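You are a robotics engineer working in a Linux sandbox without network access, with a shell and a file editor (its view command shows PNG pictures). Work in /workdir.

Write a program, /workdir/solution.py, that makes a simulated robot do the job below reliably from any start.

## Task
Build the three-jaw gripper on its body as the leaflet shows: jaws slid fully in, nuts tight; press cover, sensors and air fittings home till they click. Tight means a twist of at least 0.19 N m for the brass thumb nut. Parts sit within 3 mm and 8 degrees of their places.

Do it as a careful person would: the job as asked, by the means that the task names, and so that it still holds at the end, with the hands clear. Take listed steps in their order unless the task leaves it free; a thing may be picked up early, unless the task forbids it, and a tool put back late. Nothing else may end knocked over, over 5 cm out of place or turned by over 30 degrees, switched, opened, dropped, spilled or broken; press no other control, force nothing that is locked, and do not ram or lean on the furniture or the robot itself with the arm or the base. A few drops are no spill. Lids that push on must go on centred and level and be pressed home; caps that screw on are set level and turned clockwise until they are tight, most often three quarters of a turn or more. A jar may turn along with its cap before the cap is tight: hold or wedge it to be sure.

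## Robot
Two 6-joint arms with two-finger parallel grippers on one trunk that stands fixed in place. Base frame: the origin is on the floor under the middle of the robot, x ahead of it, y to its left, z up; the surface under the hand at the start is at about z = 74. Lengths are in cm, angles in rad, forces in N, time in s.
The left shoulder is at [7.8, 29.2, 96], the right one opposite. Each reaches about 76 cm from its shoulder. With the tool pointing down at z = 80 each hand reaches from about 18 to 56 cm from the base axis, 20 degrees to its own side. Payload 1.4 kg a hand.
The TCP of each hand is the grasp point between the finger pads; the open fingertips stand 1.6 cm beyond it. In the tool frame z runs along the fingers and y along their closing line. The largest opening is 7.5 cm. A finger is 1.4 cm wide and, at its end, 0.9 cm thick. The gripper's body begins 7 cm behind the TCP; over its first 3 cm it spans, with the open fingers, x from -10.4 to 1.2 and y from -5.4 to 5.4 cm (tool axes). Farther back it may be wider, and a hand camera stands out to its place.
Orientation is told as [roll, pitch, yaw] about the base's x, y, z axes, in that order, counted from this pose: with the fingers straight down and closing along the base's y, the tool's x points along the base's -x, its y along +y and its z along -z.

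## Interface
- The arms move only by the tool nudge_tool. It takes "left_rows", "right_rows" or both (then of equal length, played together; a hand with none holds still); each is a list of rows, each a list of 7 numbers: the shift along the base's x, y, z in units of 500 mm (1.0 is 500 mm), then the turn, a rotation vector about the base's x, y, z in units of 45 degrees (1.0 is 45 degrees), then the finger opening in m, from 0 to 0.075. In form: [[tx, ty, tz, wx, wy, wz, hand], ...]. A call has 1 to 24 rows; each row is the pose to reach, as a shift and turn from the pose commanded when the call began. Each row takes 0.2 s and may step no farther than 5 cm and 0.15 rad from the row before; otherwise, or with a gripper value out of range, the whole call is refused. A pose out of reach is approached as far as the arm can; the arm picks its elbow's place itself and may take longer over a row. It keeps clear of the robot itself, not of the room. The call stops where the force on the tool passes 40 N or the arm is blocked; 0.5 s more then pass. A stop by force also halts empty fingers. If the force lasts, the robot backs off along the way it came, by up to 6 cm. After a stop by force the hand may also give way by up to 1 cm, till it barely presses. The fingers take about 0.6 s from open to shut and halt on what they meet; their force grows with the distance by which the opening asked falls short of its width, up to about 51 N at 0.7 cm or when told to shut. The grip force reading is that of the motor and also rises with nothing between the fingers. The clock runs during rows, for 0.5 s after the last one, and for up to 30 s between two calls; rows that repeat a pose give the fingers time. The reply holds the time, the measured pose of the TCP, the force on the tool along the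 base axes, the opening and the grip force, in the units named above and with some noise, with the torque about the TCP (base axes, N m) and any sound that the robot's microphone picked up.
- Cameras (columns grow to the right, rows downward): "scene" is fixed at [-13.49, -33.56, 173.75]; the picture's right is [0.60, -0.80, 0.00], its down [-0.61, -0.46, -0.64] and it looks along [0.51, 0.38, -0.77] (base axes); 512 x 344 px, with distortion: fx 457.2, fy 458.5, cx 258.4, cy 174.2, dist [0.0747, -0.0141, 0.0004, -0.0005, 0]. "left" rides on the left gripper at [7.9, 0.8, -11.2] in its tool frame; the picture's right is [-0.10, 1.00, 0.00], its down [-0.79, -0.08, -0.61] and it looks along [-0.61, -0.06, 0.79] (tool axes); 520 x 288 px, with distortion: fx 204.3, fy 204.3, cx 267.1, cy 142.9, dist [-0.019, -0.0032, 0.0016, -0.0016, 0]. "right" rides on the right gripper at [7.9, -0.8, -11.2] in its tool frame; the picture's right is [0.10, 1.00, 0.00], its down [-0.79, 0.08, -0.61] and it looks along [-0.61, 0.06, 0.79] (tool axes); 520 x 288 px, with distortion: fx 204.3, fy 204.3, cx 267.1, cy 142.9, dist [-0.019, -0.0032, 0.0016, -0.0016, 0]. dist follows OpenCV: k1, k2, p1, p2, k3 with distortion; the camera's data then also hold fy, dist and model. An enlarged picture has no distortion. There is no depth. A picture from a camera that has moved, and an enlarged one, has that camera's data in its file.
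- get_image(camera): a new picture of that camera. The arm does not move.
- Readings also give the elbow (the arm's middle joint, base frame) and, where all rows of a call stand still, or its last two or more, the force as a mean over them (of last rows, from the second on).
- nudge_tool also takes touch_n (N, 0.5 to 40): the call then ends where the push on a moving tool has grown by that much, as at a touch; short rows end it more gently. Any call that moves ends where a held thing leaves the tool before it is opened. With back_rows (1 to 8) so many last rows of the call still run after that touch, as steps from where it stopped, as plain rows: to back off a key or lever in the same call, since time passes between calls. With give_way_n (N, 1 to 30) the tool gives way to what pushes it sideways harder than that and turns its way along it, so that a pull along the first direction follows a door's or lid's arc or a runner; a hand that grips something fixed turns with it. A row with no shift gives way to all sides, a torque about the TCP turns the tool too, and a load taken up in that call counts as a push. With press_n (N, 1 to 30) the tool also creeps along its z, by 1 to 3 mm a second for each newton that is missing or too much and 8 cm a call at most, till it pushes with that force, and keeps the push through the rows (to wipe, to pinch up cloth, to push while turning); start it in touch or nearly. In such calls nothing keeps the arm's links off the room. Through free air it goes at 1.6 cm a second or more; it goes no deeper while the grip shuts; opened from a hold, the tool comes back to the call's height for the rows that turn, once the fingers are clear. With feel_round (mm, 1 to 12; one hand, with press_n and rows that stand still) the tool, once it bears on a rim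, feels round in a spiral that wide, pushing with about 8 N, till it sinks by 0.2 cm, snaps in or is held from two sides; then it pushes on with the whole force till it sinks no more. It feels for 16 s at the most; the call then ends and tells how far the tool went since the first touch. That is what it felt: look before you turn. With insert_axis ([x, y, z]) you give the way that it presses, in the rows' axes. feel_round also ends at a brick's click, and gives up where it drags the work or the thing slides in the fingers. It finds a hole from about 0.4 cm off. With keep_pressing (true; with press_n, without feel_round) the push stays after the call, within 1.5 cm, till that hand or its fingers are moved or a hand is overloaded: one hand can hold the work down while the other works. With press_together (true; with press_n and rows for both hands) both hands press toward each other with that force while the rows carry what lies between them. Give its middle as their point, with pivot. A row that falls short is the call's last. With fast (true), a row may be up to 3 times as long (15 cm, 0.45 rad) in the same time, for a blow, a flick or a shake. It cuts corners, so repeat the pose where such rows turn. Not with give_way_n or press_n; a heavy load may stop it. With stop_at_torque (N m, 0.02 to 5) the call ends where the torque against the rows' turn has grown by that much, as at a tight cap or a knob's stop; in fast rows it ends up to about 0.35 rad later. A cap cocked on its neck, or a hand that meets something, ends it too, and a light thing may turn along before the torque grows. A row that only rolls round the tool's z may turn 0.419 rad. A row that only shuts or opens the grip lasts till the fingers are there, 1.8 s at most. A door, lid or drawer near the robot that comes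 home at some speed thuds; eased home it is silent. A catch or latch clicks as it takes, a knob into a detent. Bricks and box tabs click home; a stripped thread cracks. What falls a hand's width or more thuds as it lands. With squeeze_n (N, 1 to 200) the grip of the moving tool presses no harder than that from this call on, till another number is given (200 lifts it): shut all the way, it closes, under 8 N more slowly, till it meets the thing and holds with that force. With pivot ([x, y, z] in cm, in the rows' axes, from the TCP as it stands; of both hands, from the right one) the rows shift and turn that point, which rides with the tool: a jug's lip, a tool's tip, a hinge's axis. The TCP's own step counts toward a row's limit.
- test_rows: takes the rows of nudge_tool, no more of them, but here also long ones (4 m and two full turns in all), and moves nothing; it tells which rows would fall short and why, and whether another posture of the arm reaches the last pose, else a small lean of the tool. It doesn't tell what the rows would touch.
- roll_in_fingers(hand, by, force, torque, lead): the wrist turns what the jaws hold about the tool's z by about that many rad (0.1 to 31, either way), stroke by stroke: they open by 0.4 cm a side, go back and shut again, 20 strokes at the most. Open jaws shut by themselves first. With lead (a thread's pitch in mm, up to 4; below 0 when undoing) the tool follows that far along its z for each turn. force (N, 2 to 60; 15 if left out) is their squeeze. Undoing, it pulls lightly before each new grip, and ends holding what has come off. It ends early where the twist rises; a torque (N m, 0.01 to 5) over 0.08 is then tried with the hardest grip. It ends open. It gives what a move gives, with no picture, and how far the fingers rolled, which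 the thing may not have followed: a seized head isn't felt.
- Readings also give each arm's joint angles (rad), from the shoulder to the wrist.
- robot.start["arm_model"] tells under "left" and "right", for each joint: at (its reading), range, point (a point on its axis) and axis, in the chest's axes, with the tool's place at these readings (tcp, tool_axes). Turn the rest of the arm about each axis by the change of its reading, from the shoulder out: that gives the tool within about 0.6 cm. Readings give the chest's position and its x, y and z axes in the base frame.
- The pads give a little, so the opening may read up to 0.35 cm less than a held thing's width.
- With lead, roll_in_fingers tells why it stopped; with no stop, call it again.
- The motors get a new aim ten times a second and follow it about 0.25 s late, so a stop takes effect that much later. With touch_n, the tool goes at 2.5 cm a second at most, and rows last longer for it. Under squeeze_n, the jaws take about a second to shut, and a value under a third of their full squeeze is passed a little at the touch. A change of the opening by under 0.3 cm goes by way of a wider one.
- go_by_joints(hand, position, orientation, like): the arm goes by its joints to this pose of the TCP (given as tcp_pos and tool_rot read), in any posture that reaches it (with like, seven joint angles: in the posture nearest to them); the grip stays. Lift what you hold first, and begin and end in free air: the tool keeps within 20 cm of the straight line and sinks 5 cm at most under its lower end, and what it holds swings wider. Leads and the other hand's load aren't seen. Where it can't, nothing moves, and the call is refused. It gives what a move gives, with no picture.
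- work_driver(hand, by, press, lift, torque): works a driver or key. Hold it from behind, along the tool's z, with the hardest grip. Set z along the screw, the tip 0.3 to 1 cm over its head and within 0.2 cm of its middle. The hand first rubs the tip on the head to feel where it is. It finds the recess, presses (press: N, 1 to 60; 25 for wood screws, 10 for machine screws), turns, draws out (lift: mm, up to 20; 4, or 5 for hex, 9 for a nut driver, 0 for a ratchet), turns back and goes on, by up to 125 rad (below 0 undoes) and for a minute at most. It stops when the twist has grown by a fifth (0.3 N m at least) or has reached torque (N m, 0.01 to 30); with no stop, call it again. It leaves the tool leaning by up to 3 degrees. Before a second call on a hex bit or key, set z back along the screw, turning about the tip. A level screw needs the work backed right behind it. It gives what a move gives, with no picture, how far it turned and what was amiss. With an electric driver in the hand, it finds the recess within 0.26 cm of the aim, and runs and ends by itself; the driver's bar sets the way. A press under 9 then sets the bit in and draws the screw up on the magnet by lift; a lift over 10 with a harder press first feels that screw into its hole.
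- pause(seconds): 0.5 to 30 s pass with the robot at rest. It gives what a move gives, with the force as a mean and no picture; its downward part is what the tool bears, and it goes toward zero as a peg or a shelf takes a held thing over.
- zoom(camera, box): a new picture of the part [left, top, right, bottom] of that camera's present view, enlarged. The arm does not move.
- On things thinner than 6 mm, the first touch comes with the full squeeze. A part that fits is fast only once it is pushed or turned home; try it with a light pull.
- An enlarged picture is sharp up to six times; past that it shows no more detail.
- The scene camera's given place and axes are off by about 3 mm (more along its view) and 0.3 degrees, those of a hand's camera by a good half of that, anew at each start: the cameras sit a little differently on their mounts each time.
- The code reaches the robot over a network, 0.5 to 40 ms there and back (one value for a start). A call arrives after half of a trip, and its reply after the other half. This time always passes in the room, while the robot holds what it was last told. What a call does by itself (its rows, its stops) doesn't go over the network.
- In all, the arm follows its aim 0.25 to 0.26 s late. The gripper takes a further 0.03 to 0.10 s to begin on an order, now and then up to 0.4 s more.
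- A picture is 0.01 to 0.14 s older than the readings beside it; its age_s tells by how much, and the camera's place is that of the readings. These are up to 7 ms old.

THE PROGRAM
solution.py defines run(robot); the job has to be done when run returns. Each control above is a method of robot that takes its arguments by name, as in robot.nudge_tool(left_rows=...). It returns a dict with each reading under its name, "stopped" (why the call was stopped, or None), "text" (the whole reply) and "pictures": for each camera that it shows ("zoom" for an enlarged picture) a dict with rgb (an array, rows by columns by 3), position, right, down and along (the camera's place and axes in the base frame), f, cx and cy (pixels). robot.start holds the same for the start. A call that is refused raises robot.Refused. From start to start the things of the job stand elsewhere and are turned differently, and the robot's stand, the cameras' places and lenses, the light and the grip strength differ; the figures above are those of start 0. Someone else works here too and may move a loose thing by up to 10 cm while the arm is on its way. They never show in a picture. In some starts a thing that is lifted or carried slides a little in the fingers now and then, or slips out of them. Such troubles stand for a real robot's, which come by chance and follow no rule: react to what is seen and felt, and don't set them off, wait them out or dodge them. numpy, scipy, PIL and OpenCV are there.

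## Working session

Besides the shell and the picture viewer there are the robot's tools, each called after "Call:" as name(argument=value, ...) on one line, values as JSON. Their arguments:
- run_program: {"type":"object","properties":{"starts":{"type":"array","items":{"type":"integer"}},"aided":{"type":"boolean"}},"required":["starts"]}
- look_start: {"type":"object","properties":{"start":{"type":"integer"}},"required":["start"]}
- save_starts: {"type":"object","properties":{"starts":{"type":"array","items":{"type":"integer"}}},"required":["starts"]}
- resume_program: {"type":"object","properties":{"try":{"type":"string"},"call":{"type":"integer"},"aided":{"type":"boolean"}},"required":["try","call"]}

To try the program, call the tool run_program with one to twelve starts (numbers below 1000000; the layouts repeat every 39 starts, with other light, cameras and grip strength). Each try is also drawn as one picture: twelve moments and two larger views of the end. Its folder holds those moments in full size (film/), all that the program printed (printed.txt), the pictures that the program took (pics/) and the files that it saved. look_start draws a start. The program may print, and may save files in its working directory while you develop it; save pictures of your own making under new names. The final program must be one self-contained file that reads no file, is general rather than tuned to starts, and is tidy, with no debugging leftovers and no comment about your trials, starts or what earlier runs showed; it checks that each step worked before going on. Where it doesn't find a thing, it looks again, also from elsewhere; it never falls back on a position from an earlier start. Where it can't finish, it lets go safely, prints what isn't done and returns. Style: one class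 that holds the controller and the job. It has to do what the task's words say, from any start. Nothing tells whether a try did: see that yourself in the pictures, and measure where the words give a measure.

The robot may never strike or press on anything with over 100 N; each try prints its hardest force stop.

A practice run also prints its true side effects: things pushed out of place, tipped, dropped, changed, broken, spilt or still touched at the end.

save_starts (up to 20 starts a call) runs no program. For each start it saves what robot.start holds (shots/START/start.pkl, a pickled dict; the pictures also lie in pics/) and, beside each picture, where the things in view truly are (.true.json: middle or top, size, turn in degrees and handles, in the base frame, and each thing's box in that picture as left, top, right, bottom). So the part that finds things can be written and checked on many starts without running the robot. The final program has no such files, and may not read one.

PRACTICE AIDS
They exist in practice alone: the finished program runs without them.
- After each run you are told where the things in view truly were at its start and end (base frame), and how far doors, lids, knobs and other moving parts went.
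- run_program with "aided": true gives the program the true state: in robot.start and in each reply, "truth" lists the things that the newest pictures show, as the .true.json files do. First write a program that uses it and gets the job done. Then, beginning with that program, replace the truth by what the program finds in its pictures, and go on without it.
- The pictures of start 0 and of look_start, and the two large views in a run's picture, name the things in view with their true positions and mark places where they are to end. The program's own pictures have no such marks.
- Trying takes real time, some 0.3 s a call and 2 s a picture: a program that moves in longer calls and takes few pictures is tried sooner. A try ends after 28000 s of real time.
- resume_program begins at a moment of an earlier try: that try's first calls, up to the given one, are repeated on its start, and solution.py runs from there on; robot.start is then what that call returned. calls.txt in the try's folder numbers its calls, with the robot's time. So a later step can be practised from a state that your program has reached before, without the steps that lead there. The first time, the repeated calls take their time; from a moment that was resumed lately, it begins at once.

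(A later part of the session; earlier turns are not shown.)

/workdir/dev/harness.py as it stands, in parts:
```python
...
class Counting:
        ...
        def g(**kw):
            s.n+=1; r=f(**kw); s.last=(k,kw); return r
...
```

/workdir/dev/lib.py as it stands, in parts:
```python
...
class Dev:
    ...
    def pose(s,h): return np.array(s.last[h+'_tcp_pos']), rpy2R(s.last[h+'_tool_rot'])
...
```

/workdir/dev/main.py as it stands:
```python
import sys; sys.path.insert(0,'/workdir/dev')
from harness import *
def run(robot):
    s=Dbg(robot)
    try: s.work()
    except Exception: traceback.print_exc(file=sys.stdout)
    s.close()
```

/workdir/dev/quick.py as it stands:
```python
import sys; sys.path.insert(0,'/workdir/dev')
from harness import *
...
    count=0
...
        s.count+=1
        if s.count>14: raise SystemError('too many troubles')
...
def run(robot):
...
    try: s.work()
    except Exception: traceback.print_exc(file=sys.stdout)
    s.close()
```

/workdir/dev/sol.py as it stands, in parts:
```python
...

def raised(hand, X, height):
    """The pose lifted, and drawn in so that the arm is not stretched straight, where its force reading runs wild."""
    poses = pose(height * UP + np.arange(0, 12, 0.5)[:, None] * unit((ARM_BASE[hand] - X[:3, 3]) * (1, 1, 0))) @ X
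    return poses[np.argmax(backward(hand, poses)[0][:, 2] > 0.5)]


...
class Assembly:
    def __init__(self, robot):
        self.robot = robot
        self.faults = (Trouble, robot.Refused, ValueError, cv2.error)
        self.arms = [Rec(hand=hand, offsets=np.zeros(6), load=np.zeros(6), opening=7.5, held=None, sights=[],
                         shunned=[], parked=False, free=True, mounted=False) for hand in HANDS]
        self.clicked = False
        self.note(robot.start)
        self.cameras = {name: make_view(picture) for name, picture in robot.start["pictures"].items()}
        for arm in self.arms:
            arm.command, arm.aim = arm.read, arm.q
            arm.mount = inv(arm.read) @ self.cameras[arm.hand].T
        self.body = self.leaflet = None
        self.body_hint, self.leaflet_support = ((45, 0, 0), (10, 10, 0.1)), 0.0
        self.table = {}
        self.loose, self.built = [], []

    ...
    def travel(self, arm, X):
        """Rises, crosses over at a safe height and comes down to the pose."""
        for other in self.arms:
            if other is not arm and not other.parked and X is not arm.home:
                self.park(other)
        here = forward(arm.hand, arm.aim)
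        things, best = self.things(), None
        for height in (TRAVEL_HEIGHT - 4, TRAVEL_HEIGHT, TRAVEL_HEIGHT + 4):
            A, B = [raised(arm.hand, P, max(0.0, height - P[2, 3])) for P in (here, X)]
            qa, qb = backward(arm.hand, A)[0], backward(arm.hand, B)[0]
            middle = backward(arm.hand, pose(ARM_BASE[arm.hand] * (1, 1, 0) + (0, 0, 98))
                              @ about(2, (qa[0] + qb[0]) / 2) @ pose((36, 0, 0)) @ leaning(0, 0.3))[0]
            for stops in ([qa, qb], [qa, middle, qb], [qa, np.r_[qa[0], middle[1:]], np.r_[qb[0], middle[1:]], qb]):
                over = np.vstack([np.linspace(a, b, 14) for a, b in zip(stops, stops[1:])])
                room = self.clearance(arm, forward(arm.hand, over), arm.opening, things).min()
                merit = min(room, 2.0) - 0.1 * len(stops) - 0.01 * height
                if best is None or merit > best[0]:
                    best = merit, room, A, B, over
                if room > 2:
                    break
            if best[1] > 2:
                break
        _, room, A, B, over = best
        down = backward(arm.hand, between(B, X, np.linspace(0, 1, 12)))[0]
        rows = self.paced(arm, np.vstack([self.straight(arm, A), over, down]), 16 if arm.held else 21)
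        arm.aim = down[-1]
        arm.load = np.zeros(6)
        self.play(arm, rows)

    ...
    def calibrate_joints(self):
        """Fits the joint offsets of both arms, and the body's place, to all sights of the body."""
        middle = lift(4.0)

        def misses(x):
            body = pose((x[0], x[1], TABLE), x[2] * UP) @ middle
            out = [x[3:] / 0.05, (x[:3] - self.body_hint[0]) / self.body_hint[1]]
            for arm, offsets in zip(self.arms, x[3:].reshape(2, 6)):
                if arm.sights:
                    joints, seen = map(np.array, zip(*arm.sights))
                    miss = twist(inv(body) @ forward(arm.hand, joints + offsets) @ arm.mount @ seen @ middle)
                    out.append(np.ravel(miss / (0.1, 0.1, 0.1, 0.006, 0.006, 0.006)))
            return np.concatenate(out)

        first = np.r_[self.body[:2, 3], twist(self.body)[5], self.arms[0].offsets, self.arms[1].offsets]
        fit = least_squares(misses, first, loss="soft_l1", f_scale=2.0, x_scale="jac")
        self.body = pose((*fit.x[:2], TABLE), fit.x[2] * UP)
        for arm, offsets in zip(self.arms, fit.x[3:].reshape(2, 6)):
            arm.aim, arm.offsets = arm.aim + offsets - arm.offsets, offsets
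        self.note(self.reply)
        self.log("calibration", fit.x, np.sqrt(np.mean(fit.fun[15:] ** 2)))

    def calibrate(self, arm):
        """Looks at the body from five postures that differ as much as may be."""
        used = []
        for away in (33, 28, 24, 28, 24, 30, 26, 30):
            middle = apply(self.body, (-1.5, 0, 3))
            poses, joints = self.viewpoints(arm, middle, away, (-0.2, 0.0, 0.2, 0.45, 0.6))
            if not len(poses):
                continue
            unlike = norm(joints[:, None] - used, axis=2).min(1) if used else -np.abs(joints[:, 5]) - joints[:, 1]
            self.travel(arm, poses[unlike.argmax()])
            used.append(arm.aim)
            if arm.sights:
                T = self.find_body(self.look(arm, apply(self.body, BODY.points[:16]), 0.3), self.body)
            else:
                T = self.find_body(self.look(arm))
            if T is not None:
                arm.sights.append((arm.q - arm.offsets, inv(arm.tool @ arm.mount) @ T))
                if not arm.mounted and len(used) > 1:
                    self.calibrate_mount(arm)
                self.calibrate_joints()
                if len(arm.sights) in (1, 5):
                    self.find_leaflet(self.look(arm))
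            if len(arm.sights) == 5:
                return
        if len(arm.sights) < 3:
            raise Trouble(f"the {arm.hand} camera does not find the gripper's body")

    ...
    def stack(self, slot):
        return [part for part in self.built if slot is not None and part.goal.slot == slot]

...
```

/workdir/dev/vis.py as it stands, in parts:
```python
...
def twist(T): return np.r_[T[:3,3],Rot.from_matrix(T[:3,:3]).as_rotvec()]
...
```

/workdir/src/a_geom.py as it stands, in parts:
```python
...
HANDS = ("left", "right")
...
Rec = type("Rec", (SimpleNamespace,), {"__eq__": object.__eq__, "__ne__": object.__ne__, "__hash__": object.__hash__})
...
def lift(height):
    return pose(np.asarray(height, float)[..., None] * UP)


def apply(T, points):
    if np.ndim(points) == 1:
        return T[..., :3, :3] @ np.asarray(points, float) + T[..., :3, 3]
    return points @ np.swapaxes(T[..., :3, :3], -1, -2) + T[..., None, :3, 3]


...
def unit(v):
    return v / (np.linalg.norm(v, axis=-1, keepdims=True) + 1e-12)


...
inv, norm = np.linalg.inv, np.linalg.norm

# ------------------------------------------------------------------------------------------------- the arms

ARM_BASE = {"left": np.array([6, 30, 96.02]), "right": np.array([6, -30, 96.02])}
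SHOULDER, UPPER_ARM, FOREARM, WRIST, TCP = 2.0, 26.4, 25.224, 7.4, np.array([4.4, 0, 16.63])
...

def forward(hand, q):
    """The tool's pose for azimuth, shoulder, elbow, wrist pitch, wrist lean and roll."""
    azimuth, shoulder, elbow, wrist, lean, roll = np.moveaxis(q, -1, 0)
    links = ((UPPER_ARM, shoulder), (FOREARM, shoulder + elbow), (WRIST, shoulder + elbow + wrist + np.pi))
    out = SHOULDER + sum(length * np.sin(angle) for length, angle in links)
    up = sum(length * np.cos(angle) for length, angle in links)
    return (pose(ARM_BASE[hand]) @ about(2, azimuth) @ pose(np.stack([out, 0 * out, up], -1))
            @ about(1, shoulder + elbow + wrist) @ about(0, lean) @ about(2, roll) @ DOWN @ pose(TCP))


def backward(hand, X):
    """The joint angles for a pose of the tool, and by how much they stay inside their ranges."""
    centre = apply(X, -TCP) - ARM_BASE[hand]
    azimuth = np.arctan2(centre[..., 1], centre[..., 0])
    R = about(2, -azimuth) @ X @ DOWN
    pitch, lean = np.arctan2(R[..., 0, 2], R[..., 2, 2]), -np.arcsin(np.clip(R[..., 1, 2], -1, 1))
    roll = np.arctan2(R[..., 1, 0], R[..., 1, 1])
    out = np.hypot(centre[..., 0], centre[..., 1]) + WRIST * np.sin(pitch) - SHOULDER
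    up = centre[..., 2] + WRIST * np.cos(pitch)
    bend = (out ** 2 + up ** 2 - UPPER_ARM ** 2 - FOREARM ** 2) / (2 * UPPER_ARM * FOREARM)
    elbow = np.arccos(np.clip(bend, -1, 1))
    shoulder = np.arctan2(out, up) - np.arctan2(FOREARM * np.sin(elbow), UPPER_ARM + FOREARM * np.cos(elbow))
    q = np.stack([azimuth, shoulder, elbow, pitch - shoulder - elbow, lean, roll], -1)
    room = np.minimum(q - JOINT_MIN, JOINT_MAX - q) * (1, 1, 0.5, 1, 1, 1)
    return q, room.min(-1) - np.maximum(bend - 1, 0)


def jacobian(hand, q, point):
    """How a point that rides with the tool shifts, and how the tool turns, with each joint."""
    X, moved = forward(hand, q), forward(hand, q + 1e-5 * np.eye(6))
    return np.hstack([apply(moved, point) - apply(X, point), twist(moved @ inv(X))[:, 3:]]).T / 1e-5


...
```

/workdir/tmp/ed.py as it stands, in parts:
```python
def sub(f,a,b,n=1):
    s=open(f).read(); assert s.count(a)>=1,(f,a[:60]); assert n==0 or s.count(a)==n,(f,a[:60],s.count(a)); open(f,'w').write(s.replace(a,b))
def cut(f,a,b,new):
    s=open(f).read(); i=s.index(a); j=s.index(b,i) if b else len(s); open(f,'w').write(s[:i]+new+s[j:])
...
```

```bash
cd /workdir; cat src/h_job.py; cat dev/main.py dev/quick.py | grep -n "" | tail -5; cat dev/build.py; ls dev tmp | head -120
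```

```text
    # ---- the steps

    def steps(self):
        """The leaflet's steps in their order, each as a list of goals.

        Entry is the height over its seat at which a part meets its hole or stud; it is let go at release."""
        def goals(kind, skill, seats, entry, release=0.0):
            way = [lift(h) for h in (release, (release + entry) / 2, entry + 0.5, entry + 3)]
            if kind is JAW:
                way = pose([(0, 0, 0), (MOUTH / 2, 0, 0), (MOUTH, 0, 0), (MOUTH, 0, 3)])
            if kind is NUT:
                way[1] = way[0] @ about(2, -0.8)
            return [Rec(kind=kind, skill=skill, seat=seat, entry=entry, release=release, way=self.body @ seat @ way,
                        slot=k if kind.count == 3 else None, price=0.0, clicked=False, done=False)
                    for k, seat in enumerate(seats)]

        jaws = about(2, SLOTS) @ pose((STUD_RADIUS, 0, LEDGE))
        return [goals(RING, self.lower_in, [lift(BORE_FLOOR)], BODY_TOP - BORE_FLOOR, 3.0),
                goals(PISTON, self.lower_in, [lift(BORE_FLOOR + 1.2)], BODY_TOP - BORE_FLOOR - 1.2, 0.15),
                goals(JAW, self.slide_in, jaws, 0.0),
                goals(COVER, self.press_in, [lift(BODY_TOP)], 1.16),
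                goals(BLOCK, self.lower_in, jaws @ lift(1.4), STUD_TOP - 1.75),
                goals(SLEEVE, self.lower_in, jaws @ lift(2.83), STUD_TOP - 2.83, 0.4),
                goals(NUT, self.start_nut, jaws @ lift(5.03), STUD_TOP - 5.03, 0.6),
                goals(FITTING, self.press_in, pose([(PORT_X, y, PORT_TOP - 1.3) for y in FITTING_PORTS]), 1.3),
                goals(SENSOR, self.press_in, pose([(PORT_X, y, PORT_TOP - 1.3) for y in SENSOR_PORTS]), 1.3)]

    def still_held(self, arm):
        if arm.held and arm.width < min(arm.held.width - 0.45, 0.5 * arm.held.width):
            arm.held = None
        return arm.held is not None

    def put_in(self, arm, goal, again=False):
        """Does the goal's skill with the held part. If that fails, the part is taken out again."""
        try:
            if again:
                self.back_out(arm, goal)
            goal.skill(arm, goal)
        except self.faults:
            arm.shunned.append(arm.tool)
            if self.still_held(arm):
                self.back_out(arm, goal)
            raise
        finally:
            if arm.held is None:
                self.built.append(Rec(kind=goal.kind, T=self.body @ goal.seat, goal=goal, tight=False))

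    def deliver(self, parts, goals):
        """Takes one of the parts and puts it in, or sets it down where it can be gripped better. Returns the arm."""
        kind = goals[0].kind
        plan = self.plan(parts, goals) if parts else None
        self.log("plan", kind.name, plan and (plan.cost, plan.arm.hand, plan.part.T[:3, 3], plan.goal.way[0][:3, 3]))
        if plan is None:
            self.loose = [part for part in self.loose if part not in parts]
            raise Trouble(f"no {kind.name} is found that can be gripped")
        plan = self.take(plan)
        self.measure_held(plan.arm)
        if plan.goal.seat is None:
            self.set_down(plan.arm, self.bring(plan.arm, [plan.goal]))
        else:
            self.put_in(plan.arm, self.bring(plan.arm, goals))
        return plan.arm

    def fetch(self, goals, attempt):
        kind = goals[0].kind
        if not any(part.kind is kind for part in self.loose):
            self.survey([kind], 3.0 * (-1) ** attempt * (attempt % 3))
        return self.deliver([part for part in self.loose if part.kind is kind], goals)

    def shut_in(self, part, steps):
        """Whether a loose part will be hard to grip once all that goes before it is built."""
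        if norm(part.T[:2, 3] - self.body[:2, 3]) > 15:
            return False
        built, grips = self.built, self.grips(part.kind)
        now = (self.options(part.kind, grips, rise(part.T), 1.2, part)[0] + grips.dislike).min()
        self.built = [Rec(kind=goal.kind, T=self.body @ goal.seat)
                      for goals in steps[:KINDS.index(part.kind)] for goal in goals]
        later = (self.options(part.kind, grips, rise(part.T), 1.2, part)[0] + grips.dislike).min()
        self.built = built
        self.log("shut in", part.kind.name, now, later) if later > 1.5 else None
        return later > now + 1.5

    def make_room(self, steps):
        """Moves loose parts away from the body before they are shut in."""
        for _ in range(4):
            part = next((part for part in self.loose if self.shut_in(part, steps)), None)
            try:
                if part is None:
                    return
                self.deliver([part], self.spots(part.kind, part.kind.rests[:2], part))
            except self.faults as trouble:
                self.recover(trouble)

    def recover(self, trouble):
        """Frees both hands: what they hold goes to a free spot of the table."""
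        print(f"Trouble: {trouble}.")
        self.log("TROUBLE", trouble)
        for arm, attempt in product(self.arms, range(4)):
            try:
                if self.still_held(arm):
                    kind, as_held = arm.held.kind, arm.held.T[2, :3]
                    rests = (kind.rests[:1], kind.rests, resting(kind, as_held))[min(attempt, 2)]
                    self.set_down(arm, self.bring(arm, self.spots(kind, rests, None, [(0, 0), (1, 0)])))
                    arm.free = True
                elif not arm.parked and not arm.free:
                    self.relax(arm)
                    self.let_go(arm, 0.9 * (arm.opening == 0), np.clip(TRAVEL_HEIGHT - arm.tool[2, 3], 0.5, 5.0))
                    arm.free = True
                    self.scan(arm)
            except self.faults as more:
                self.log("TROUBLE in recovery", more)

    def do_step(self, goals):
        """Works at a step till all its goals are seen to be met, or it has gone wrong too often."""
        arm, troubles = None, 0
        for _ in range(8 + 8 * len(goals)):
            begun = [part for part in self.built if part.goal in goals and not part.goal.done]
            try:
                if begun:
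                    arm = self.finish(begun[0], arm)
                    begun[0].goal.done = arm is None
                else:
                    arm = self.fetch([goal for goal in goals if not goal.done], troubles)
            except self.faults as trouble:
                arm, troubles = None, troubles + 1
                self.recover(trouble)
            if all(goal.done for goal in goals):
                self.log("STEP DONE", goals[0].kind.name)
                return
        raise Trouble(f"the step with the {goals[0].kind.name} is not done, nor those after it")

    def work(self):
        try:
            self.prepare()
            self.survey(KINDS)
            steps = self.steps()
            for goals in steps:
                self.make_room(steps)
                self.do_step(goals)
            nuts = next(goals for goals in steps if goals[0].kind is NUT)
            for goal in nuts:
                goal.done = False
            self.do_step(nuts)
            print("The gripper is built.")
        except self.faults as trouble:
            self.recover(trouble)
            print(f"Not finished: {trouble}.")
        for arm, _ in product(self.arms, range(2)):
            try:
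                if not arm.parked:
                    self.park(arm)
            except self.faults as trouble:
                self.recover(trouble)


def run(robot):
    Assembly(robot).work()
19:def run(robot):
20:    s=Quick(robot)
21:    try: s.work()
22:    except Exception: traceback.print_exc(file=sys.stdout)
23:    s.close()
import glob
def build():
    s=''.join(open(f).read() for f in sorted(glob.glob('/workdir/src/*.py'))); open('/workdir/dev/sol.py','w').write(s); return s
if __name__=='__main__': print(len(build().splitlines()),'lines')
dev:
__pycache__
bench.py
bodies.py
bodyfit.py
bodyfit2.py
build.py
dbg.py
drv.py
errfit.py
fingerfit.py
harness.py
jc.py
kdata.py
kfit.py
kfit2.py
kfit3.py
kfit4.py
kfit5.py
kin.py
layouts.py
lg.sh
lib.py
main.py
offline.py
partfit.py
quick.py
sag.py
sol.py
stiff.py
sum.py
t1.py
t2.py
t3.py
t4.py
t5.py
t6.py
t7.py
t8.py
tdet.py
v.py
view.py
vis.py

tmp:
a.py
bodies.pkl
body.pkl
ed.py
g.pkl
kdata.pkl
load.txt
m.png
m1.png
o1.txt
o2.txt
p1.py
p2.py
p3.py
p4.py
p5.py
p6.py
s0.png
src_030
```

```bash
cd /workdir; cat dev/main.py dev/quick.py dev/harness.py dev/dbg.py tmp/ed.py; echo ------; cat dev/kfit5.py dev/kdata.py; ls runs | tail -30
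```

```text
import sys; sys.path.insert(0,'/workdir/dev')
from harness import *
def run(robot):
    s=Dbg(robot)
    try: s.work()
    except Exception: traceback.print_exc(file=sys.stdout)
    s.close()
import sys; sys.path.insert(0,'/workdir/dev')
from harness import *
class Quick(Dbg):
    count=0
    def tighten(s,nut):
        if nut.goal.slot==0: return super().tighten(nut)
        nut.tight=True; return [a for a in s.arms if not a.parked][0]
    def recover(s,t):
        s.count+=1
        if s.count>14: raise SystemError('too many troubles')
        super().recover(t)
def run(robot):
    s=Quick(robot)
    try: s.work()
    except Exception: traceback.print_exc(file=sys.stdout)
    s.close()
import sys; sys.path.insert(0,'/workdir/dev')
from dbg import *
import sol,traceback
class Counting:
    def __init__(s,r): s._r=r; s.n=0; s.start=r.start; s.Refused=r.Refused
    def __getattr__(s,k):
        f=getattr(s._r,k)
        def g(**kw):
            s.n+=1; r=f(**kw); s.last=(k,kw); return r
        return g
class Dbg(Assembly):
    def __init__(s,robot):
        os.makedirs('v',exist_ok=True); s.k=0; s.f=open('log.txt','w',buffering=1); s.moves=[]; s.t0=time.time(); c=Counting(robot); c.start={**c.start,'pictures':c.start['pictures'] if len(c.start.get('pictures',{}))==3 else start(0)['pictures']}; super().__init__(c)
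    def log(s,*a): print(f"[{s.robot.n} {s.reply.get('t',0):.0f}s]",*[np.round(x,3) if isinstance(x,(np.ndarray,float)) else x for x in a],file=s.f)
    def show(s,view,tag,things,*a):
        things=[t for t in things if t[1] is not None]; s.k+=1; name=f'v/{s.k:03d}_{tag}'
        cv2.imwrite(name+'.jpg',draw(view,things,1.0 if 0 else 2)[...,::-1],[1,88]); s.log(name,*a)
        d=dict(view.__dict__); d['image']=cv2.imencode('.png',view.image.astype(np.uint8))[1]; d['covers']=[(-2*m.points[0,1],T) for m,T in view.covers[:1]]
        pickle.dump((d,[T for _,T in things],dict(body=s.body,leaflet=s.leaflet,built=[(p.kind.name,p.T) for p in s.built])),open(name+'.pkl','wb'))
    def play(s,arm,joints,**kw):
        q0=arm.q
        try: super().play(arm,joints,**kw)
        finally:
            s.moves.append((arm.hand,q0,np.array(joints),arm.q,arm.force,arm.torque,s.robot.n))
            if s.reply.get('heard'): s.log('HEARD',s.reply['heard'])
    def recover(s,t):
        if not isinstance(t,Trouble): s.log('TROUBLE BUG',''.join(traceback.format_exception(t))[-900:])
        super().recover(t)
    def checkpoint(s,tag):
        K={k.name:k for k in KINDS}; d={k:v for k,v in s.__dict__.items() if k not in('robot','f','moves','t0','reply')}
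        pickle.dump(d,open(f'cp_{tag}.pkl','wb')); s.log('CHECKPOINT',tag)
    def restore(s,f):
        K={k.name:k for k in KINDS}; d=pickle.load(open(glob.glob('/workdir/runs/'+f)[0],'rb')); rep=s.reply; s.__dict__.update(d)
        s.loose=[Rec(**p.__dict__) for p in s.loose]; s.built=[Rec(**p.__dict__) for p in s.built]
        for p in s.loose+s.built+[a.held for a in s.arms if a.held]: p.kind=K[p.kind.name]
        for p in s.built:
            if hasattr(p,'goal'): p.goal=Rec(**p.goal.__dict__); p.goal.kind=p.kind
        if hasattr(s,'g'): s.g=Rec(**s.g.__dict__); s.g.kind=K[s.g.kind.name]
        for a in s.arms: a.__dict__.setdefault('load',np.zeros(6)); a.__dict__.setdefault('shunned',[])
        s.note(rep)
    def close(s):
        pickle.dump((s.moves,[(a.sights,a.mount,a.offsets) for a in s.arms],s.body),open('moves.pkl','wb')); print('real',round(time.time()-s.t0),'cpu',round(time.process_time()))
def loadview(f):
    d,Ts,w=pickle.load(open(f,'rb')); d['image']=cv2.imdecode(d['image'],1).astype(np.float32); d['covers']=[(fingers(round(x,2)),T) for x,T in d['covers']]; return Rec(**d),Ts,Rec(**w)
import sys,pickle,glob,time,os; sys.path.insert(0,'/workdir/dev')
from sol import *
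from lib import sheet
np.set_printoptions(precision=3,suppress=True,linewidth=190)
def draw(v,things,scale=2,others=(),gamma=.7,col=(255,0,255)):
    im=cv2.resize((255*(v.image.clip(0,255)/255)**gamma).astype(np.uint8),None,fx=scale,fy=scale,interpolation=cv2.INTER_CUBIC)
    for i,(m,T) in enumerate(things):
        for u in pixels(v,apply(T,outline(v,m,T,[*others,*things[:i],*things[i+1:]],3.0/scale)[0])):
            x,y=np.round((u+.5)*scale-.5).astype(int); im[y,x]=col; im[y,min(x+1,im.shape[1]-1)]=(255,255,0)
    return im
def start(n): return pickle.load(open(f'/workdir/shots/{n}/start.pkl','rb'))
def sub(f,a,b,n=1):
    s=open(f).read(); assert s.count(a)>=1,(f,a[:60]); assert n==0 or s.count(a)==n,(f,a[:60],s.count(a)); open(f,'w').write(s.replace(a,b))
def cut(f,a,b,new):
    s=open(f).read(); i=s.index(a); j=s.index(b,i) if b else len(s); open(f,'w').write(s[:i]+new+s[j:])
A,B,C,D,E,F,G,H=['/workdir/src/'+x for x in 'a_geom.py b_parts.py c_vision.py d_detect.py e_robot.py f_map.py g_skills.py h_job.py'.split()]
------
from kfit import *
N=dict(sag=3,gain=6,tool=3,tilt=3,base=3,lean=2,play=3,mount=3,scale=1)
SIG=dict(sag=.002,gain=.01,tool=.15,tilt=.004,base=.15,lean=.005,play=.005,mount=.15,scale=.005)
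def camera(d,q,x,names,g):
    h=d['hand']; k=6; P={}
    for n in names: P[n]=x[k:k+N[n]]*SIG[n]; k+=N[n]
    z=lambda n:P.get(n,np.zeros(N[n])); sg=np.r_[0,g[:3]+z('sag')*(1,1,3),g[3],g[4]]
    dq=lambda q:x[:6]*.05+gravity(q)*sg+(q-Q0)*z('gain')+np.tanh(gravity(q)/.03)*np.r_[0,0,0,z('play')]
    qn=backward('left',pose((6+g[5],30,g[6]))@DOWN)[0]
    s=(forward(h,qn)-forward(h,qn+x[:6]*.05))[:3,3]+(g[7],0,g[8])+z('base'); C=pose(ARM_BASE[h])
    return pose(s)@C@pose(turn=np.r_[z('lean'),0])@inv(C)@forward(h,q+dq(q))@pose(z('tool'))@d['mount']@pose(z('mount'),z('tilt')),z('scale')
def resid(d,x,names,g,parts=False):
    if 'q' not in d:
        d['q'],d['S']=map(np.array,zip(*(d['six']+d['more']))); d['q2'],d['p'],c=map(np.array,zip(*d['two'])); d['c']=np.c_[c,np.ones(len(c))][...,None]
    C,sc=camera(d,d['q'],x,names,g); S=d['S']@mid; S[:,:3,3]*=1+sc
    a=twist(inv(d['B']@mid)@C@S)/(.1,.1,.1,.006,.006,.006); p=d['p']
    l=(inv(camera(d,d['q2'],x,names,g)[0])@d['c'])[:,:3,0]; b=(unit(l)-unit(p))*norm(p,axis=1,keepdims=True)/.1
    return (a,b) if parts else np.r_[a.ravel(),b.ravel(),x]
def fit(d,names,g): return least_squares(lambda x:resid(d,x,names,g),np.r_[d['off']/.05,np.zeros(sum(N[n] for n in names))],loss='soft_l1',f_scale=2,max_nfev=20)
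if __name__=='__main__':
  g=np.array([0,0,0,0,0,30,86,0,0.]); sc=np.array([.001]*5+[1,1,.1,.1])
  X=np.array([fit(d,[],g).x for d in D]); print('no sag',sum(fit(d,[],g).cost for d in D))
  from scipy.sparse import block_diag,hstack
  n=[len(resid(d,x,[],g)) for d,x in zip(D,X)]; Sp=hstack([np.ones((sum(n),9)),block_diag([np.ones((k,6)) for k in n])])
  f=least_squares(lambda y:np.concatenate([resid(d,x,[],g+y[:9]*sc) for d,x in zip(D,y[9:].reshape(-1,6))]),np.r_[np.zeros(9),X.ravel()],jac_sparsity=Sp,loss='soft_l1',f_scale=2,max_nfev=30,tr_options=dict(atol=1e-10,btol=1e-10,maxiter=3000))
  g=g+f.x[:9]*sc; print(f.cost,np.round(g,4).tolist()); print(gravity(np.array([[0,.3,1.7,-2,0,0],[0,1,.8,-2.4,0,0]])))
  print([round(float(np.sqrt(np.mean(fit(d,[],g).fun**2))),1) for d in D]); print('off mean',f.x[9:].reshape(-1,6).mean(0)*.05,'sd',f.x[9:].reshape(-1,6).std(0)*.05)
  for names in [[k] for k in N]:
    F=[fit(d,names,g) for d in D]; X=np.array([f.x[6:] for f in F])*SIG[names[0]]
    print(names,round(sum(f.cost for f in F)),'med',np.median(X,0).round(4).tolist(),'sd',X.std(0).round(4).tolist())
  pickle.dump(g,open('/workdir/tmp/g.pkl','wb'))
from bench import *
bodies=pickle.load(open('/workdir/tmp/bodies.pkl','rb'))
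out=[]
for d in sorted(glob.glob('/workdir/runs/03[03]_*')):
    n=int(d.split('start')[1]); tr=truth(n); b=bodies[n%39]; B=pose((39+5*round((b[0]-39.4)/5),5*round((b[1]-.5)/5),74))
    _,arms,body=pickle.load(open(d+'/moves.pkl','rb'))
    L={re.search(r'v/(\d+_\w+)',l)[1]:l for l in open(d+'/log.txt') if ' v/' in l}
    for hand,(sights,mount,off) in zip(HANDS,arms):
        six=[(q,S) for q,S in sights]; two=[]; more=[]
        for k,l in L.items():
            if not k.endswith(('_inspect','_body','_between')) or int(k[:3])<22 or 'inspect []' in l: continue
            dd,Ts,w=pickle.load(open(f'{d}/v/{k}.pkl','rb'))
            if dd['name']!=hand or not Ts: continue
            q=backward(hand,dd['T']@inv(mount))[0]-off
            if k.endswith('_body'):
                if np.allclose(w['body'],body) and float(l.split()[3])>.55 and len(l.split())>5: more.append((q,inv(dd['T'])@Ts[0]))
            elif k.endswith('_inspect'):
                for (name,rest,sc),T in zip(eval(l[l.index('inspect')+8:]),Ts):
                    kind=[K for K in KINDS if K.name==name][0]; m=apply(T,kind.shape.middle)
                    c=[np.array(t['centre']) for t in tr if name in t['name'].split() and norm(np.array(t['centre'])+body[:3,3]-B[:3,3]-m)<2.5]
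                    if c and sc>.45 and rest==0: two.append((q,apply(inv(dd['T']),m),c[0]))
        keep=[]
        for q,S in more:
            if all(norm(q-p)>.25 for p,_ in keep): keep.append((q,S))
        out.append(dict(run=d.split('/')[-1],hand=hand,six=six,more=keep,two=two,mount=mount,off=off,B=B,body=body))
        print(out[-1]['run'],hand,len(six),len(keep),len(two),B[:2,3],body[:2,3])
pickle.dump(out,open('/workdir/tmp/kdata.pkl','wb'))
016_start12
017_start12
018_start12
019_start12
020_start12
021_start12
022_start12
022_start17
022_start3
023_start12
024_start12
025_start12
026_start12
027_start12
028_start12
029_start12
030_start0
030_start1
030_start12
030_start2
031_start2
032_start2
033_start1
033_start13
033_start26
033_start27
033_start35
033_start38
033_start4
033_start7
```

```bash
cd /workdir; cat dev/kfit.py; python3 -c "
import pickle;print(pickle.load(open('tmp/g.pkl','rb')))"; cat dev/bench.py dev/offline.py dev/sum.py dev/lg.sh
```

```text
from harness import *
D=pickle.load(open('/workdir/tmp/kdata.pkl','rb')); mid=lift(4.)
def gravity(q,com=(-4.,0,-10.)):
    X=forward('left',q); X[...,:3,3]-=ARM_BASE['left']; az=q[...,0]; R=about(2,-az)@X
    c=apply(R,np.array(com)); w=apply(R,-TCP); a1=q[...,1]; a2=a1+q[...,2]; a3=a2+q[...,3]
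    x1=SHOULDER; x2=x1+UPPER_ARM*np.sin(a1); x3=x2+FOREARM*np.sin(a2); mh=.9
    t3=mh*(c[...,0]-x3)+.8*.8*(w[...,0]-x3); t2=t3+(mh+.8)*(x3-x2)+1.*(x3-x2)/2; t1=t2+(mh+1.8)*(x2-x1)+1.45*(x2-x1)/2
    F=np.cross(c-w,(0,0,-mh)); ax4=np.stack([np.cos(a3),0*a3,-np.sin(a3)],-1); ax5=-R[...,:3,2]
    return np.stack([0*t1,t1,t2,t3,(F*ax4).sum(-1),(F*ax5).sum(-1)],-1)*.0981
Q0=np.array([0,.6,1.5,-2.4,0,0])
def resid(d,dq,M=np.eye(4),W=np.eye(4)):
    cam=lambda q: W@forward(d['hand'],q+dq(q))@d['mount']@M
    q,S=map(np.array,zip(*(d['six']+d['more'])))
    a=twist(inv(d['B']@mid)@cam(q)@S@mid)/(.1,.1,.1,.006,.006,.006)
    if not d['two']: return a,np.zeros((0,3))
    q,p,c=map(np.array,zip(*d['two'])); l=(inv(cam(q))@np.c_[c,np.ones(len(c))][...,None])[:,:3,0]
    return a,(unit(l)-unit(p))*norm(p,axis=1,keepdims=True)/.1
MODELS={'off':(0,lambda x:(lambda q:0,np.eye(4),np.eye(4))),
 'mount':(6,lambda x:(lambda q:0,pose(x[:3]*10,x[3:]),np.eye(4))),
 'base':(6,lambda x:(lambda q:0,np.eye(4),pose(x[:3]*30,x[3:]))),
 'sag':(5,lambda x:(lambda q:gravity(q)*np.r_[0,x*(.3,.3,2,2,2)],np.eye(4),np.eye(4))),
 'gain':(6,lambda x:(lambda q:(q-Q0)*x,np.eye(4),np.eye(4))),
 'play':(3,lambda x:(lambda q:np.tanh(gravity(q)/.03)*np.r_[0,0,0,x],np.eye(4),np.eye(4)))}
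def fit(d,names):
    def res(x):
        k=6; fs=[]; M=W=np.eye(4)
        for n in names:
            f,m,w=MODELS[n][1](x[k:k+MODELS[n][0]]); k+=MODELS[n][0]; fs.append(f); M=M@m; W=W@w
        a,b=resid(d,lambda q:x[:6]+sum(f(q) for f in fs),M,W); return np.r_[a.ravel(),b.ravel(),x[6:]/.02]
    f=least_squares(res,np.r_[d['off'],np.zeros(sum(MODELS[n][0] for n in names))],loss='soft_l1',f_scale=2,x_scale='jac',max_nfev=30); return f
if __name__=='__main__':
  for names in (['off'],['mount'],['base'],['sag'],['gain'],['play'],['sag','play'],['sag','gain']):
    F=[fit(d,names) for d in D]; X=np.array([f.x[6:] for f in F])
    print(names,'cost',round(sum(f.cost for f in F)),'n',sum(len(f.fun) for f in F),'\n   mean',np.median(X,0),'\n   sd  ',X.std(0))
    if names==['off']: print([round(np.sqrt(np.mean(f.fun**2)),1) for f in F])
[ 1.85352130e-03 -5.02120577e-04  9.00632664e-03  7.04228593e-03
  5.83474792e-01  2.73838076e+01  7.76230847e+01  2.03885406e-01
  3.00302065e-01]
from harness import *
import json,re
def truth(n):
    out={}
    for f in glob.glob(f'/workdir/shots/{n%39}/pics/*.true.json'):
        for t in json.load(open(f))['things']:
            out[(t['name'],tuple(np.round(t['centre'])))]=t
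    return list(out.values())
if __name__=='__main__':
    R={}; t0=time.process_time(); bad=[]
    for run in sys.argv[1:]:
        tr=truth(int(run.split('start')[1])); tone={}
        for f in sorted(glob.glob(f'/workdir/runs/{run}/v/*_inspect.pkl')):
            v,Ts,w=loadview(f); things=[(BODY,w.body),(RACK,w.body),(LEAFLET,w.leaflet),(STAND,np.eye(4))]
            t=table_tone(v,things); t=tone[v.name]=t if t is not None else tone.get(v.name,np.array([.08,-.22,4.9]))
            maps=colour_maps(v,t)
            for th in tr:
                kind=[k for k in KINDS if k.name in th['name'].split()][0]; m=np.array(th['centre'])+(-.7,0,0)
                if norm(pixels(v,m)-v.size/2)>110: continue
                kn=open_ground(v,kind.colour,things); lk=maps[kind.colour]
                bl=sorted(blobs(v,lk*kn,.6),key=lambda b:norm(b[1]-m))[:1]
                if not bl or norm(bl[0][1]-m)>4: continue
                p=identify(v,lk,kn,kind.colour,bl[0][0],.3*bl[0][2],lambda p:74.,things,.3)
                yaw=0 if not p or kind.axial else (np.degrees(np.arctan2(p.T[1,0],p.T[0,0]))-th['yaw']+180)%360-180
                ok=p and p.kind is kind and abs(yaw)<4 and (p.rest>0)==(th['tilt']>20)
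                R.setdefault(kind.name,[]).append(f"{p.score*100:.0f}" + ('' if ok else f'!{p.kind.name}{p.rest}:{yaw:.0f}') if p else '!')
                if not ok or p.score<.4: bad.append(draw(v,[(p.kind.shape,p.T)] if p else [],1))
    for k,r in R.items(): print(k,' '.join(r))
    print(time.process_time()-t0); bad and sheet(bad[:12],3,'/workdir/tmp/m.png',1)
from bench import *
bodies=pickle.load(open('/workdir/tmp/bodies.pkl','rb'))
class Fake:
    Refused=Exception
    def __init__(s,n): s.start=start(n)
def world(n):
    s=Assembly(Fake(n)); b=np.array(bodies[n]); s.body=pose((*b[:2],TABLE),b[5]*UP); s.leaflet=pose((b[0]+21,b[1],TABLE))
    for th in truth(n):
        kind=[k for k in KINDS if k.name in th['name'].split()][0]
        rest=kind.rests[int(th['tilt']>20)]; T=about(2,np.radians(th['yaw']-90*(th['tilt']>20)))@rest
        c=np.array(th['centre']); T=pose((*(c-apply(T,kind.shape.middle))[:2],th['foot_top_z'][0]))@T
        s.loose.append(Rec(kind=kind,T=T))
    return s
def desc(p): return f"{p.arm.hand[0]}{p.cost:.1f}/{np.degrees(np.arcsin(-p.take[2,0])):.0f}"+('*' if p.goal.seat is None else '')
if __name__=='__main__':
  for n in map(int,sys.argv[1:]):
    s=world(n); t0=time.process_time(); steps=s.steps(); out=[f'{n}: body {s.body[0,3]:.0f},{s.body[1,3]:.0f} n={len(s.loose)}']
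    for goals in steps:
        kind=goals[0].kind; o=[]
        for _ in range(4):
            part=next((p for p in s.loose if s.shut_in(p,steps)),None)
            if not part: break
            p=s.plan([part],s.spots(part.kind,part.kind.rests[:2],part)); o.append('ROOM-'+part.kind.name+(desc(p) if p else 'NONE'))
            if p: part.T=p.goal.T
            else: break
        todo=list(goals)
        for _ in range(12):
            parts=[p for p in s.loose if p.kind is kind]
            if not todo: break
            if not parts:
                g=todo.pop(); s.built.append(Rec(kind=kind,T=s.body@g.seat,goal=g)); o.append('?'); continue
            p=s.plan(parts,todo)
            if p is None:
                o.append('NONE'+str(np.round(parts[0].T[:3,3]))); s.loose.remove(parts[0]); continue
            o.append(desc(p))
            if p.goal.seat is None: p.part.T=p.goal.T
            else:
                s.loose.remove(p.part); todo.remove(p.goal); s.built.append(Rec(kind=kind,T=s.body@p.goal.seat,goal=p.goal))
                if kind is NUT: o.append('('+'|'.join(str(len(s.stroke(a,s.built[-1]))) for a in s.arms)+')')
        out.append(kind.name[:3].upper()+' '+' '.join(o))
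    print(' '.join(out),f'[{time.process_time()-t0:.0f}s]',flush=True)
import sys,glob,re
# sum.py runprefix : one compact block per run
for d in sorted(glob.glob(f'/workdir/runs/{sys.argv[1]}*')):
    L=open(d+'/log.txt').read().splitlines(); print('==',d.split('/')[-1],L[-1][:14])
    print('  ',' '.join(re.sub(r'\[\d+ (\d+)s\] STEP DONE (\w+)',r'\2:\1',l) for l in L if 'STEP DONE' in l))
    T=[l[:150] for l in L if 'TROUBLE' in l or ('HEARD' in l and 'snap' not in l)]
    for l in T[:int(sys.argv[2]) if len(sys.argv)>2 else 10]: print('  ',l)
    if len(T)>10: print('   ..',len(T))
#!/bin/bash
# lg.sh run [from-line]
cut -c1-${W:-170} /workdir/runs/$1/log.txt | sed 's/np.float64//g; s/^\[\([0-9]*\) [0-9]*s\]/\1/; s/v\///' | grep -v -e _scan -e 'inspect \[\]' | tail -n +${2:-1}
```

```bash
cd /workdir; cat > dev/kfit6.py <<'EOF'
from kfit import *
from scipy.sparse import block_diag,hstack
SD=np.array((0.008,0.012,0.01,0.05,0.025,0.045))
def sag(q,g):
    s=np.sin(np.cumsum(q[...,1:4],-1)); z=0*q[...,0]
    return np.stack([z,s@g[0:3],s[...,1:]@g[3:5],s[...,2]*g[5],z,z],-1)
def camera(d,q,x,g):
    h=d['hand']; off=x*SD
    qn=backward('left',pose((g[6],30,g[7]))@DOWN)[0]
    s=(forward(h,qn)-forward(h,qn+off))[:3,3]+(g[8],0,g[9])
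    return pose(s)@forward(h,q+off+sag(q,g)-sag(qn,g))@d['mount']
def resid(d,x,g,parts=False,only6=False):
    if 'q' not in d:
        d['q'],d['S']=map(np.array,zip(*(d['six']+d['more']))); d['q2'],d['p'],c=map(np.array,zip(*d['two'])); d['c']=np.c_[c,np.ones(len(c))][...,None]
    a=twist(inv(d['B']@mid)@camera(d,d['q'],x,g)@d['S']@mid)/(.1,.1,.1,.006,.006,.006); p=d['p']
    if only6: return np.r_[a[:len(d['six'])].ravel(),x]
    l=(inv(camera(d,d['q2'],x,g))@d['c'])[:,:3,0]; b=(unit(l)-unit(p))*norm(p,axis=1,keepdims=True)/.1
    return (a,b) if parts else np.r_[a.ravel(),b.ravel(),x]
def fit(d,g,only6=False): return least_squares(lambda x:resid(d,x,g,only6=only6),d['off']/SD*.5,loss='soft_l1',f_scale=2,max_nfev=20)
if __name__=='__main__':
  sc=np.array([.003]*6+[1,1,.1,.1])
  for name,free in (('all',[1]*10),('no elbow',[1,1,1,0,0,1,1,1,1,1]),('no elbow/const',[1,1,1,0,0,1,1,1,0,0]),('min',[1,1,0,0,0,1,1,1,0,0])):
    free=np.array(free); g=np.array([.017,.01,-.003,0,0,-.015,36,85,0,0.])*np.r_[free[:6],1,1,1,1]
    X=np.array([fit(d,g).x for d in D])
    n=[len(resid(d,x,g)) for d,x in zip(D,X)]; Sp=hstack([np.ones((sum(n),10)),block_diag([np.ones((k,6)) for k in n])])
    f=least_squares(lambda y:np.concatenate([resid(d,x,g+y[:10]*sc*free) for d,x in zip(D,y[10:].reshape(-1,6))]),np.r_[np.zeros(10),X.ravel()],jac_sparsity=Sp,loss='soft_l1',f_scale=2,max_nfev=20,tr_options=dict(atol=1e-10,btol=1e-10,maxiter=2000))
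    g=g+f.x[:10]*sc*free; X=f.x[10:].reshape(-1,6); print(name,round(f.cost),np.round(g,4).tolist(),'\n  mean',X.mean(0)*SD,'sd',X.std(0)*SD)
    A,Bb=[],[]
    for d in D:
        a,b=resid(d,fit(d,g,True).x,g,True); A.append(a[len(d['six']):]); Bb.append(b)
    A,Bb=np.vstack(A)*(.1,.1,.1,.006,.006,.006),np.vstack(Bb)*.1
    print('  cv body p50',np.median(np.abs(A),0),'p90',np.percentile(np.abs(A),90,0),'parts',np.percentile(norm(Bb,axis=1),[50,90,99]),flush=True)
EOF
time python3 dev/kfit6.py
```

```text
all 1826 [0.0169, -0.0329, -0.0024, 0.0276, 0.0013, -0.0159, 28.3759, 72.4111, 0.1935, -0.2816] 
  mean [ 0.001 -0.001  0.008 -0.002 -0.003 -0.001] sd [0.006 0.009 0.007 0.053 0.02  0.042]
  cv body p50 [0.079 0.099 0.075 0.003 0.004 0.003] p90 [0.195 0.235 0.161 0.008 0.01  0.006] parts [0.232 0.468 0.946]
no elbow 1844 [0.0168, -0.009, -0.0012, 0.0, 0.0, -0.015, 32.6229, 76.2869, 0.0188, -0.1831] 
  mean [ 0.001 -0.015  0.013  0.007 -0.003 -0.001] sd [0.006 0.01  0.007 0.053 0.02  0.042]
  cv body p50 [0.076 0.093 0.075 0.004 0.004 0.003] p90 [0.184 0.243 0.167 0.008 0.011 0.007] parts [0.241 0.453 0.88 ]
no elbow/const 1867 [0.0148, 0.0045, -0.0025, 0.0, 0.0, -0.0138, 33.1638, 75.0542, 0.0, 0.0] 
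  mean [ 0.001 -0.016  0.017  0.    -0.003 -0.001] sd [0.006 0.011 0.008 0.053 0.02  0.041]
  cv body p50 [0.076 0.091 0.063 0.004 0.005 0.003] p90 [0.183 0.241 0.172 0.008 0.01  0.007] parts [0.246 0.472 0.918]
min 1872 [0.0146, 0.0048, 0.0, 0.0, 0.0, -0.0157, 32.6477, 74.3686, 0.0, 0.0] 
  mean [ 0.001 -0.015  0.017 -0.    -0.003 -0.001] sd [0.006 0.01  0.008 0.053 0.02  0.041]
  cv body p50 [0.076 0.09  0.067 0.004 0.005 0.003] p90 [0.185 0.237 0.175 0.008 0.011 0.007] parts [0.236 0.463 0.923]
real	0m48.927s
user	0m49.020s
sys	0m0.056s
```

```bash
cd /workdir; cp -r src tmp/src_033; cp dev/sol.py tmp/sol_033.py; cd tmp; cat > p7.py <<'EOF'
from ed import *
import re
cut(A,'ARM_BASE = {','def forward','''# An arm has a base and joint offsets. Its joints truly stand off their readings by these offsets and by a sag; at
# the REFERENCE angles the tool is where it is read.

ARM_BASE = {"left": np.array([6, 30, 96.02]), "right": np.array([6, -30, 96.02])}
SHOULDER, UPPER_ARM, FOREARM, WRIST, TCP = 2.0, 26.4, 25.224, 7.4, np.array([4.4, 0, 16.63])
JOINT_MIN = np.array([-2.5, -1.536, 0.12, -4.437, -1.536, -2.059])
JOINT_MAX = np.array([2.5, 2.059, 2.81, -1.365, 1.536, 2.059])
REFERENCE = np.array(QREF)
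USUAL_OFFSETS, OFFSET_SPREAD = np.array([(0, -0.015, 0.017, 0, 0, 0), (0.008, 0.012, 0.01, 0.05, 0.025, 0.045)])


def sag(q):
    """How far the links' weight bends the shoulder and the wrist beyond their readings."""
    lever = np.sin(np.cumsum(q[..., 1:4], -1)) - np.sin(np.cumsum(REFERENCE[1:4]))
    return lever @ np.array([(0, 0.0146, 0, 0, 0, 0), (0, 0.0048, 0, 0, 0, 0), (0, 0, 0, -0.0157, 0, 0)])


def linkage(hand, offsets=np.zeros(6)):
    arm = Rec(base=ARM_BASE[hand], offsets=offsets)
    arm.base = arm.base + (forward(arm, REFERENCE) - forward(arm, REFERENCE + offsets))[:3, 3]
    return arm


def true_angles(arm, read):
    return read + arm.offsets + sag(read)


def read_angles(arm, true):
    return true - arm.offsets - sag(true - arm.offsets - sag(true - arm.offsets))


''')
sub(A,'------- the arms\n\n','------- the arms\n')
sub(A,'def forward(hand, q)','def forward(arm, q)'); sub(A,'pose(ARM_BASE[hand]) @ about','pose(arm.base) @ about')
sub(A,'def backward(hand, X)','def backward(arm, X)'); sub(A,'apply(X, -TCP) - ARM_BASE[hand]','apply(X, -TCP) - arm.base')
sub(A,'room = np.minimum(q - JOINT_MIN, JOINT_MAX - q) * (1, 1, 0.5, 1, 1, 1)','''low, high = JOINT_MIN + np.maximum(arm.offsets, 0), JOINT_MAX + np.minimum(arm.offsets, 0)
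    room = np.minimum(q - low, high - q) * (1, 1, 0.5, 1, 1, 1)''')
sub(A,'def jacobian(hand,','def jacobian(arm,'); sub(A,'forward(hand, q), forward(hand, q +','forward(arm, q), forward(arm, q +')
sub(E,'def raised(hand, X','def raised(arm, X'); sub(E,'unit((ARM_BASE[hand] - X','unit((arm.base - X'); sub(E,'backward(hand, poses)','backward(arm, poses)')
for f in (E,F,G,H):
    s=open(f).read(); s=re.sub(r'(forward|backward|jacobian|raised)\(arm\.hand,',r'\1(arm,',s); s=s.replace('ARM_BASE[arm.hand]','arm.base'); open(f,'w').write(s)
sub(E,'''Rec(hand=hand, offsets=np.zeros(6), load=np.zeros(6), opening=7.5, held=None, sights=[],
                         shunned=[], parked=False, free=True, mounted=False) for hand in HANDS]''','''Rec(**vars(linkage(hand, USUAL_OFFSETS)), nominal=linkage(hand), hand=hand, load=np.zeros(6),
                         opening=7.5, held=None, sights=[], shunned=[], parked=False, free=True, mounted=False)
                     for hand in HANDS]''')
sub(E,'arm.q = backward(arm, arm.read)[0] + arm.offsets','arm.q = true_angles(arm, backward(arm.nominal, arm.read)[0])')
sub(E,'forward(arm, backward(arm, lift([0.0, -0.7]) @ X)[0] - arm.offsets)','forward(arm.nominal, read_angles(arm, backward(arm, lift([0.0, -0.7]) @ X)[0]))')
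sub(E,'forward(arm, np.asarray(joints) - arm.offsets)','forward(arm.nominal, read_angles(arm, np.asarray(joints)))')
sub(E,'aim = backward(arm, arm.command)[0] + arm.offsets','aim = true_angles(arm, backward(arm.nominal, arm.command)[0])')
sub(E,'out = [x[3:] / 0.05, (x[:3]','out = [np.ravel((x[3:].reshape(2, 6) - USUAL_OFFSETS) / OFFSET_SPREAD),\n                   (x[:3]')
sub(E,'''                    miss = twist(inv(body) @ forward(arm, joints + offsets) @ arm.mount @ seen @ middle)''','''                    links = linkage(arm.hand, offsets)
                    miss = twist(inv(body) @ forward(links, true_angles(links, joints)) @ arm.mount @ seen @ middle)''')
sub(E,'arm.aim, arm.offsets = arm.aim + offsets - arm.offsets, offsets','arm.aim, arm.base, arm.offsets = arm.aim + offsets - arm.offsets, linkage(arm.hand, offsets).base, offsets')
sub(E,'arm.sights.append((arm.q - arm.offsets,','arm.sights.append((read_angles(arm, arm.q),')
import sys; sys.path.insert(0,'/workdir/dev'); import sol,numpy as np
q=sol.backward('left',sol.pose((32.65,30,74.4))@sol.DOWN)[0]; print(q)
sub(A,'QREF',str([round(float(x),3)+0 for x in q]).replace('-0.0,','0,').replace('0.0,','0,').replace('0.0]','0]'))
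EOF
python3 p7.py; cd ..; python3 dev/build.py; grep -n "REFERENCE =" src/a_geom.py; grep -n "ARM_BASE\|offsets" src/[e-h]*.py
```

```text
[ 0.          0.55017711  1.94231913 -2.49249625 -0.          0.        ]
1816 lines
72:REFERENCE = np.array([0, 0.55, 1.942, -2.492, 0, 0])
src/e_robot.py:265:        """Fits the joint offsets of both arms, and the body's place, to all sights of the body."""
src/e_robot.py:272:            for arm, offsets in zip(self.arms, x[3:].reshape(2, 6)):
src/e_robot.py:275:                    links = linkage(arm.hand, offsets)
src/e_robot.py:280:        first = np.r_[self.body[:2, 3], twist(self.body)[5], self.arms[0].offsets, self.arms[1].offsets]
src/e_robot.py:283:        for arm, offsets in zip(self.arms, fit.x[3:].reshape(2, 6)):
src/e_robot.py:284:            arm.aim, arm.base, arm.offsets = arm.aim + offsets - arm.offsets, linkage(arm.hand, offsets).base, offsets
src/f_map.py:127:        far = np.array([norm(places[:, :2] - base[:2], axis=1) for base in ARM_BASE.values()])
```

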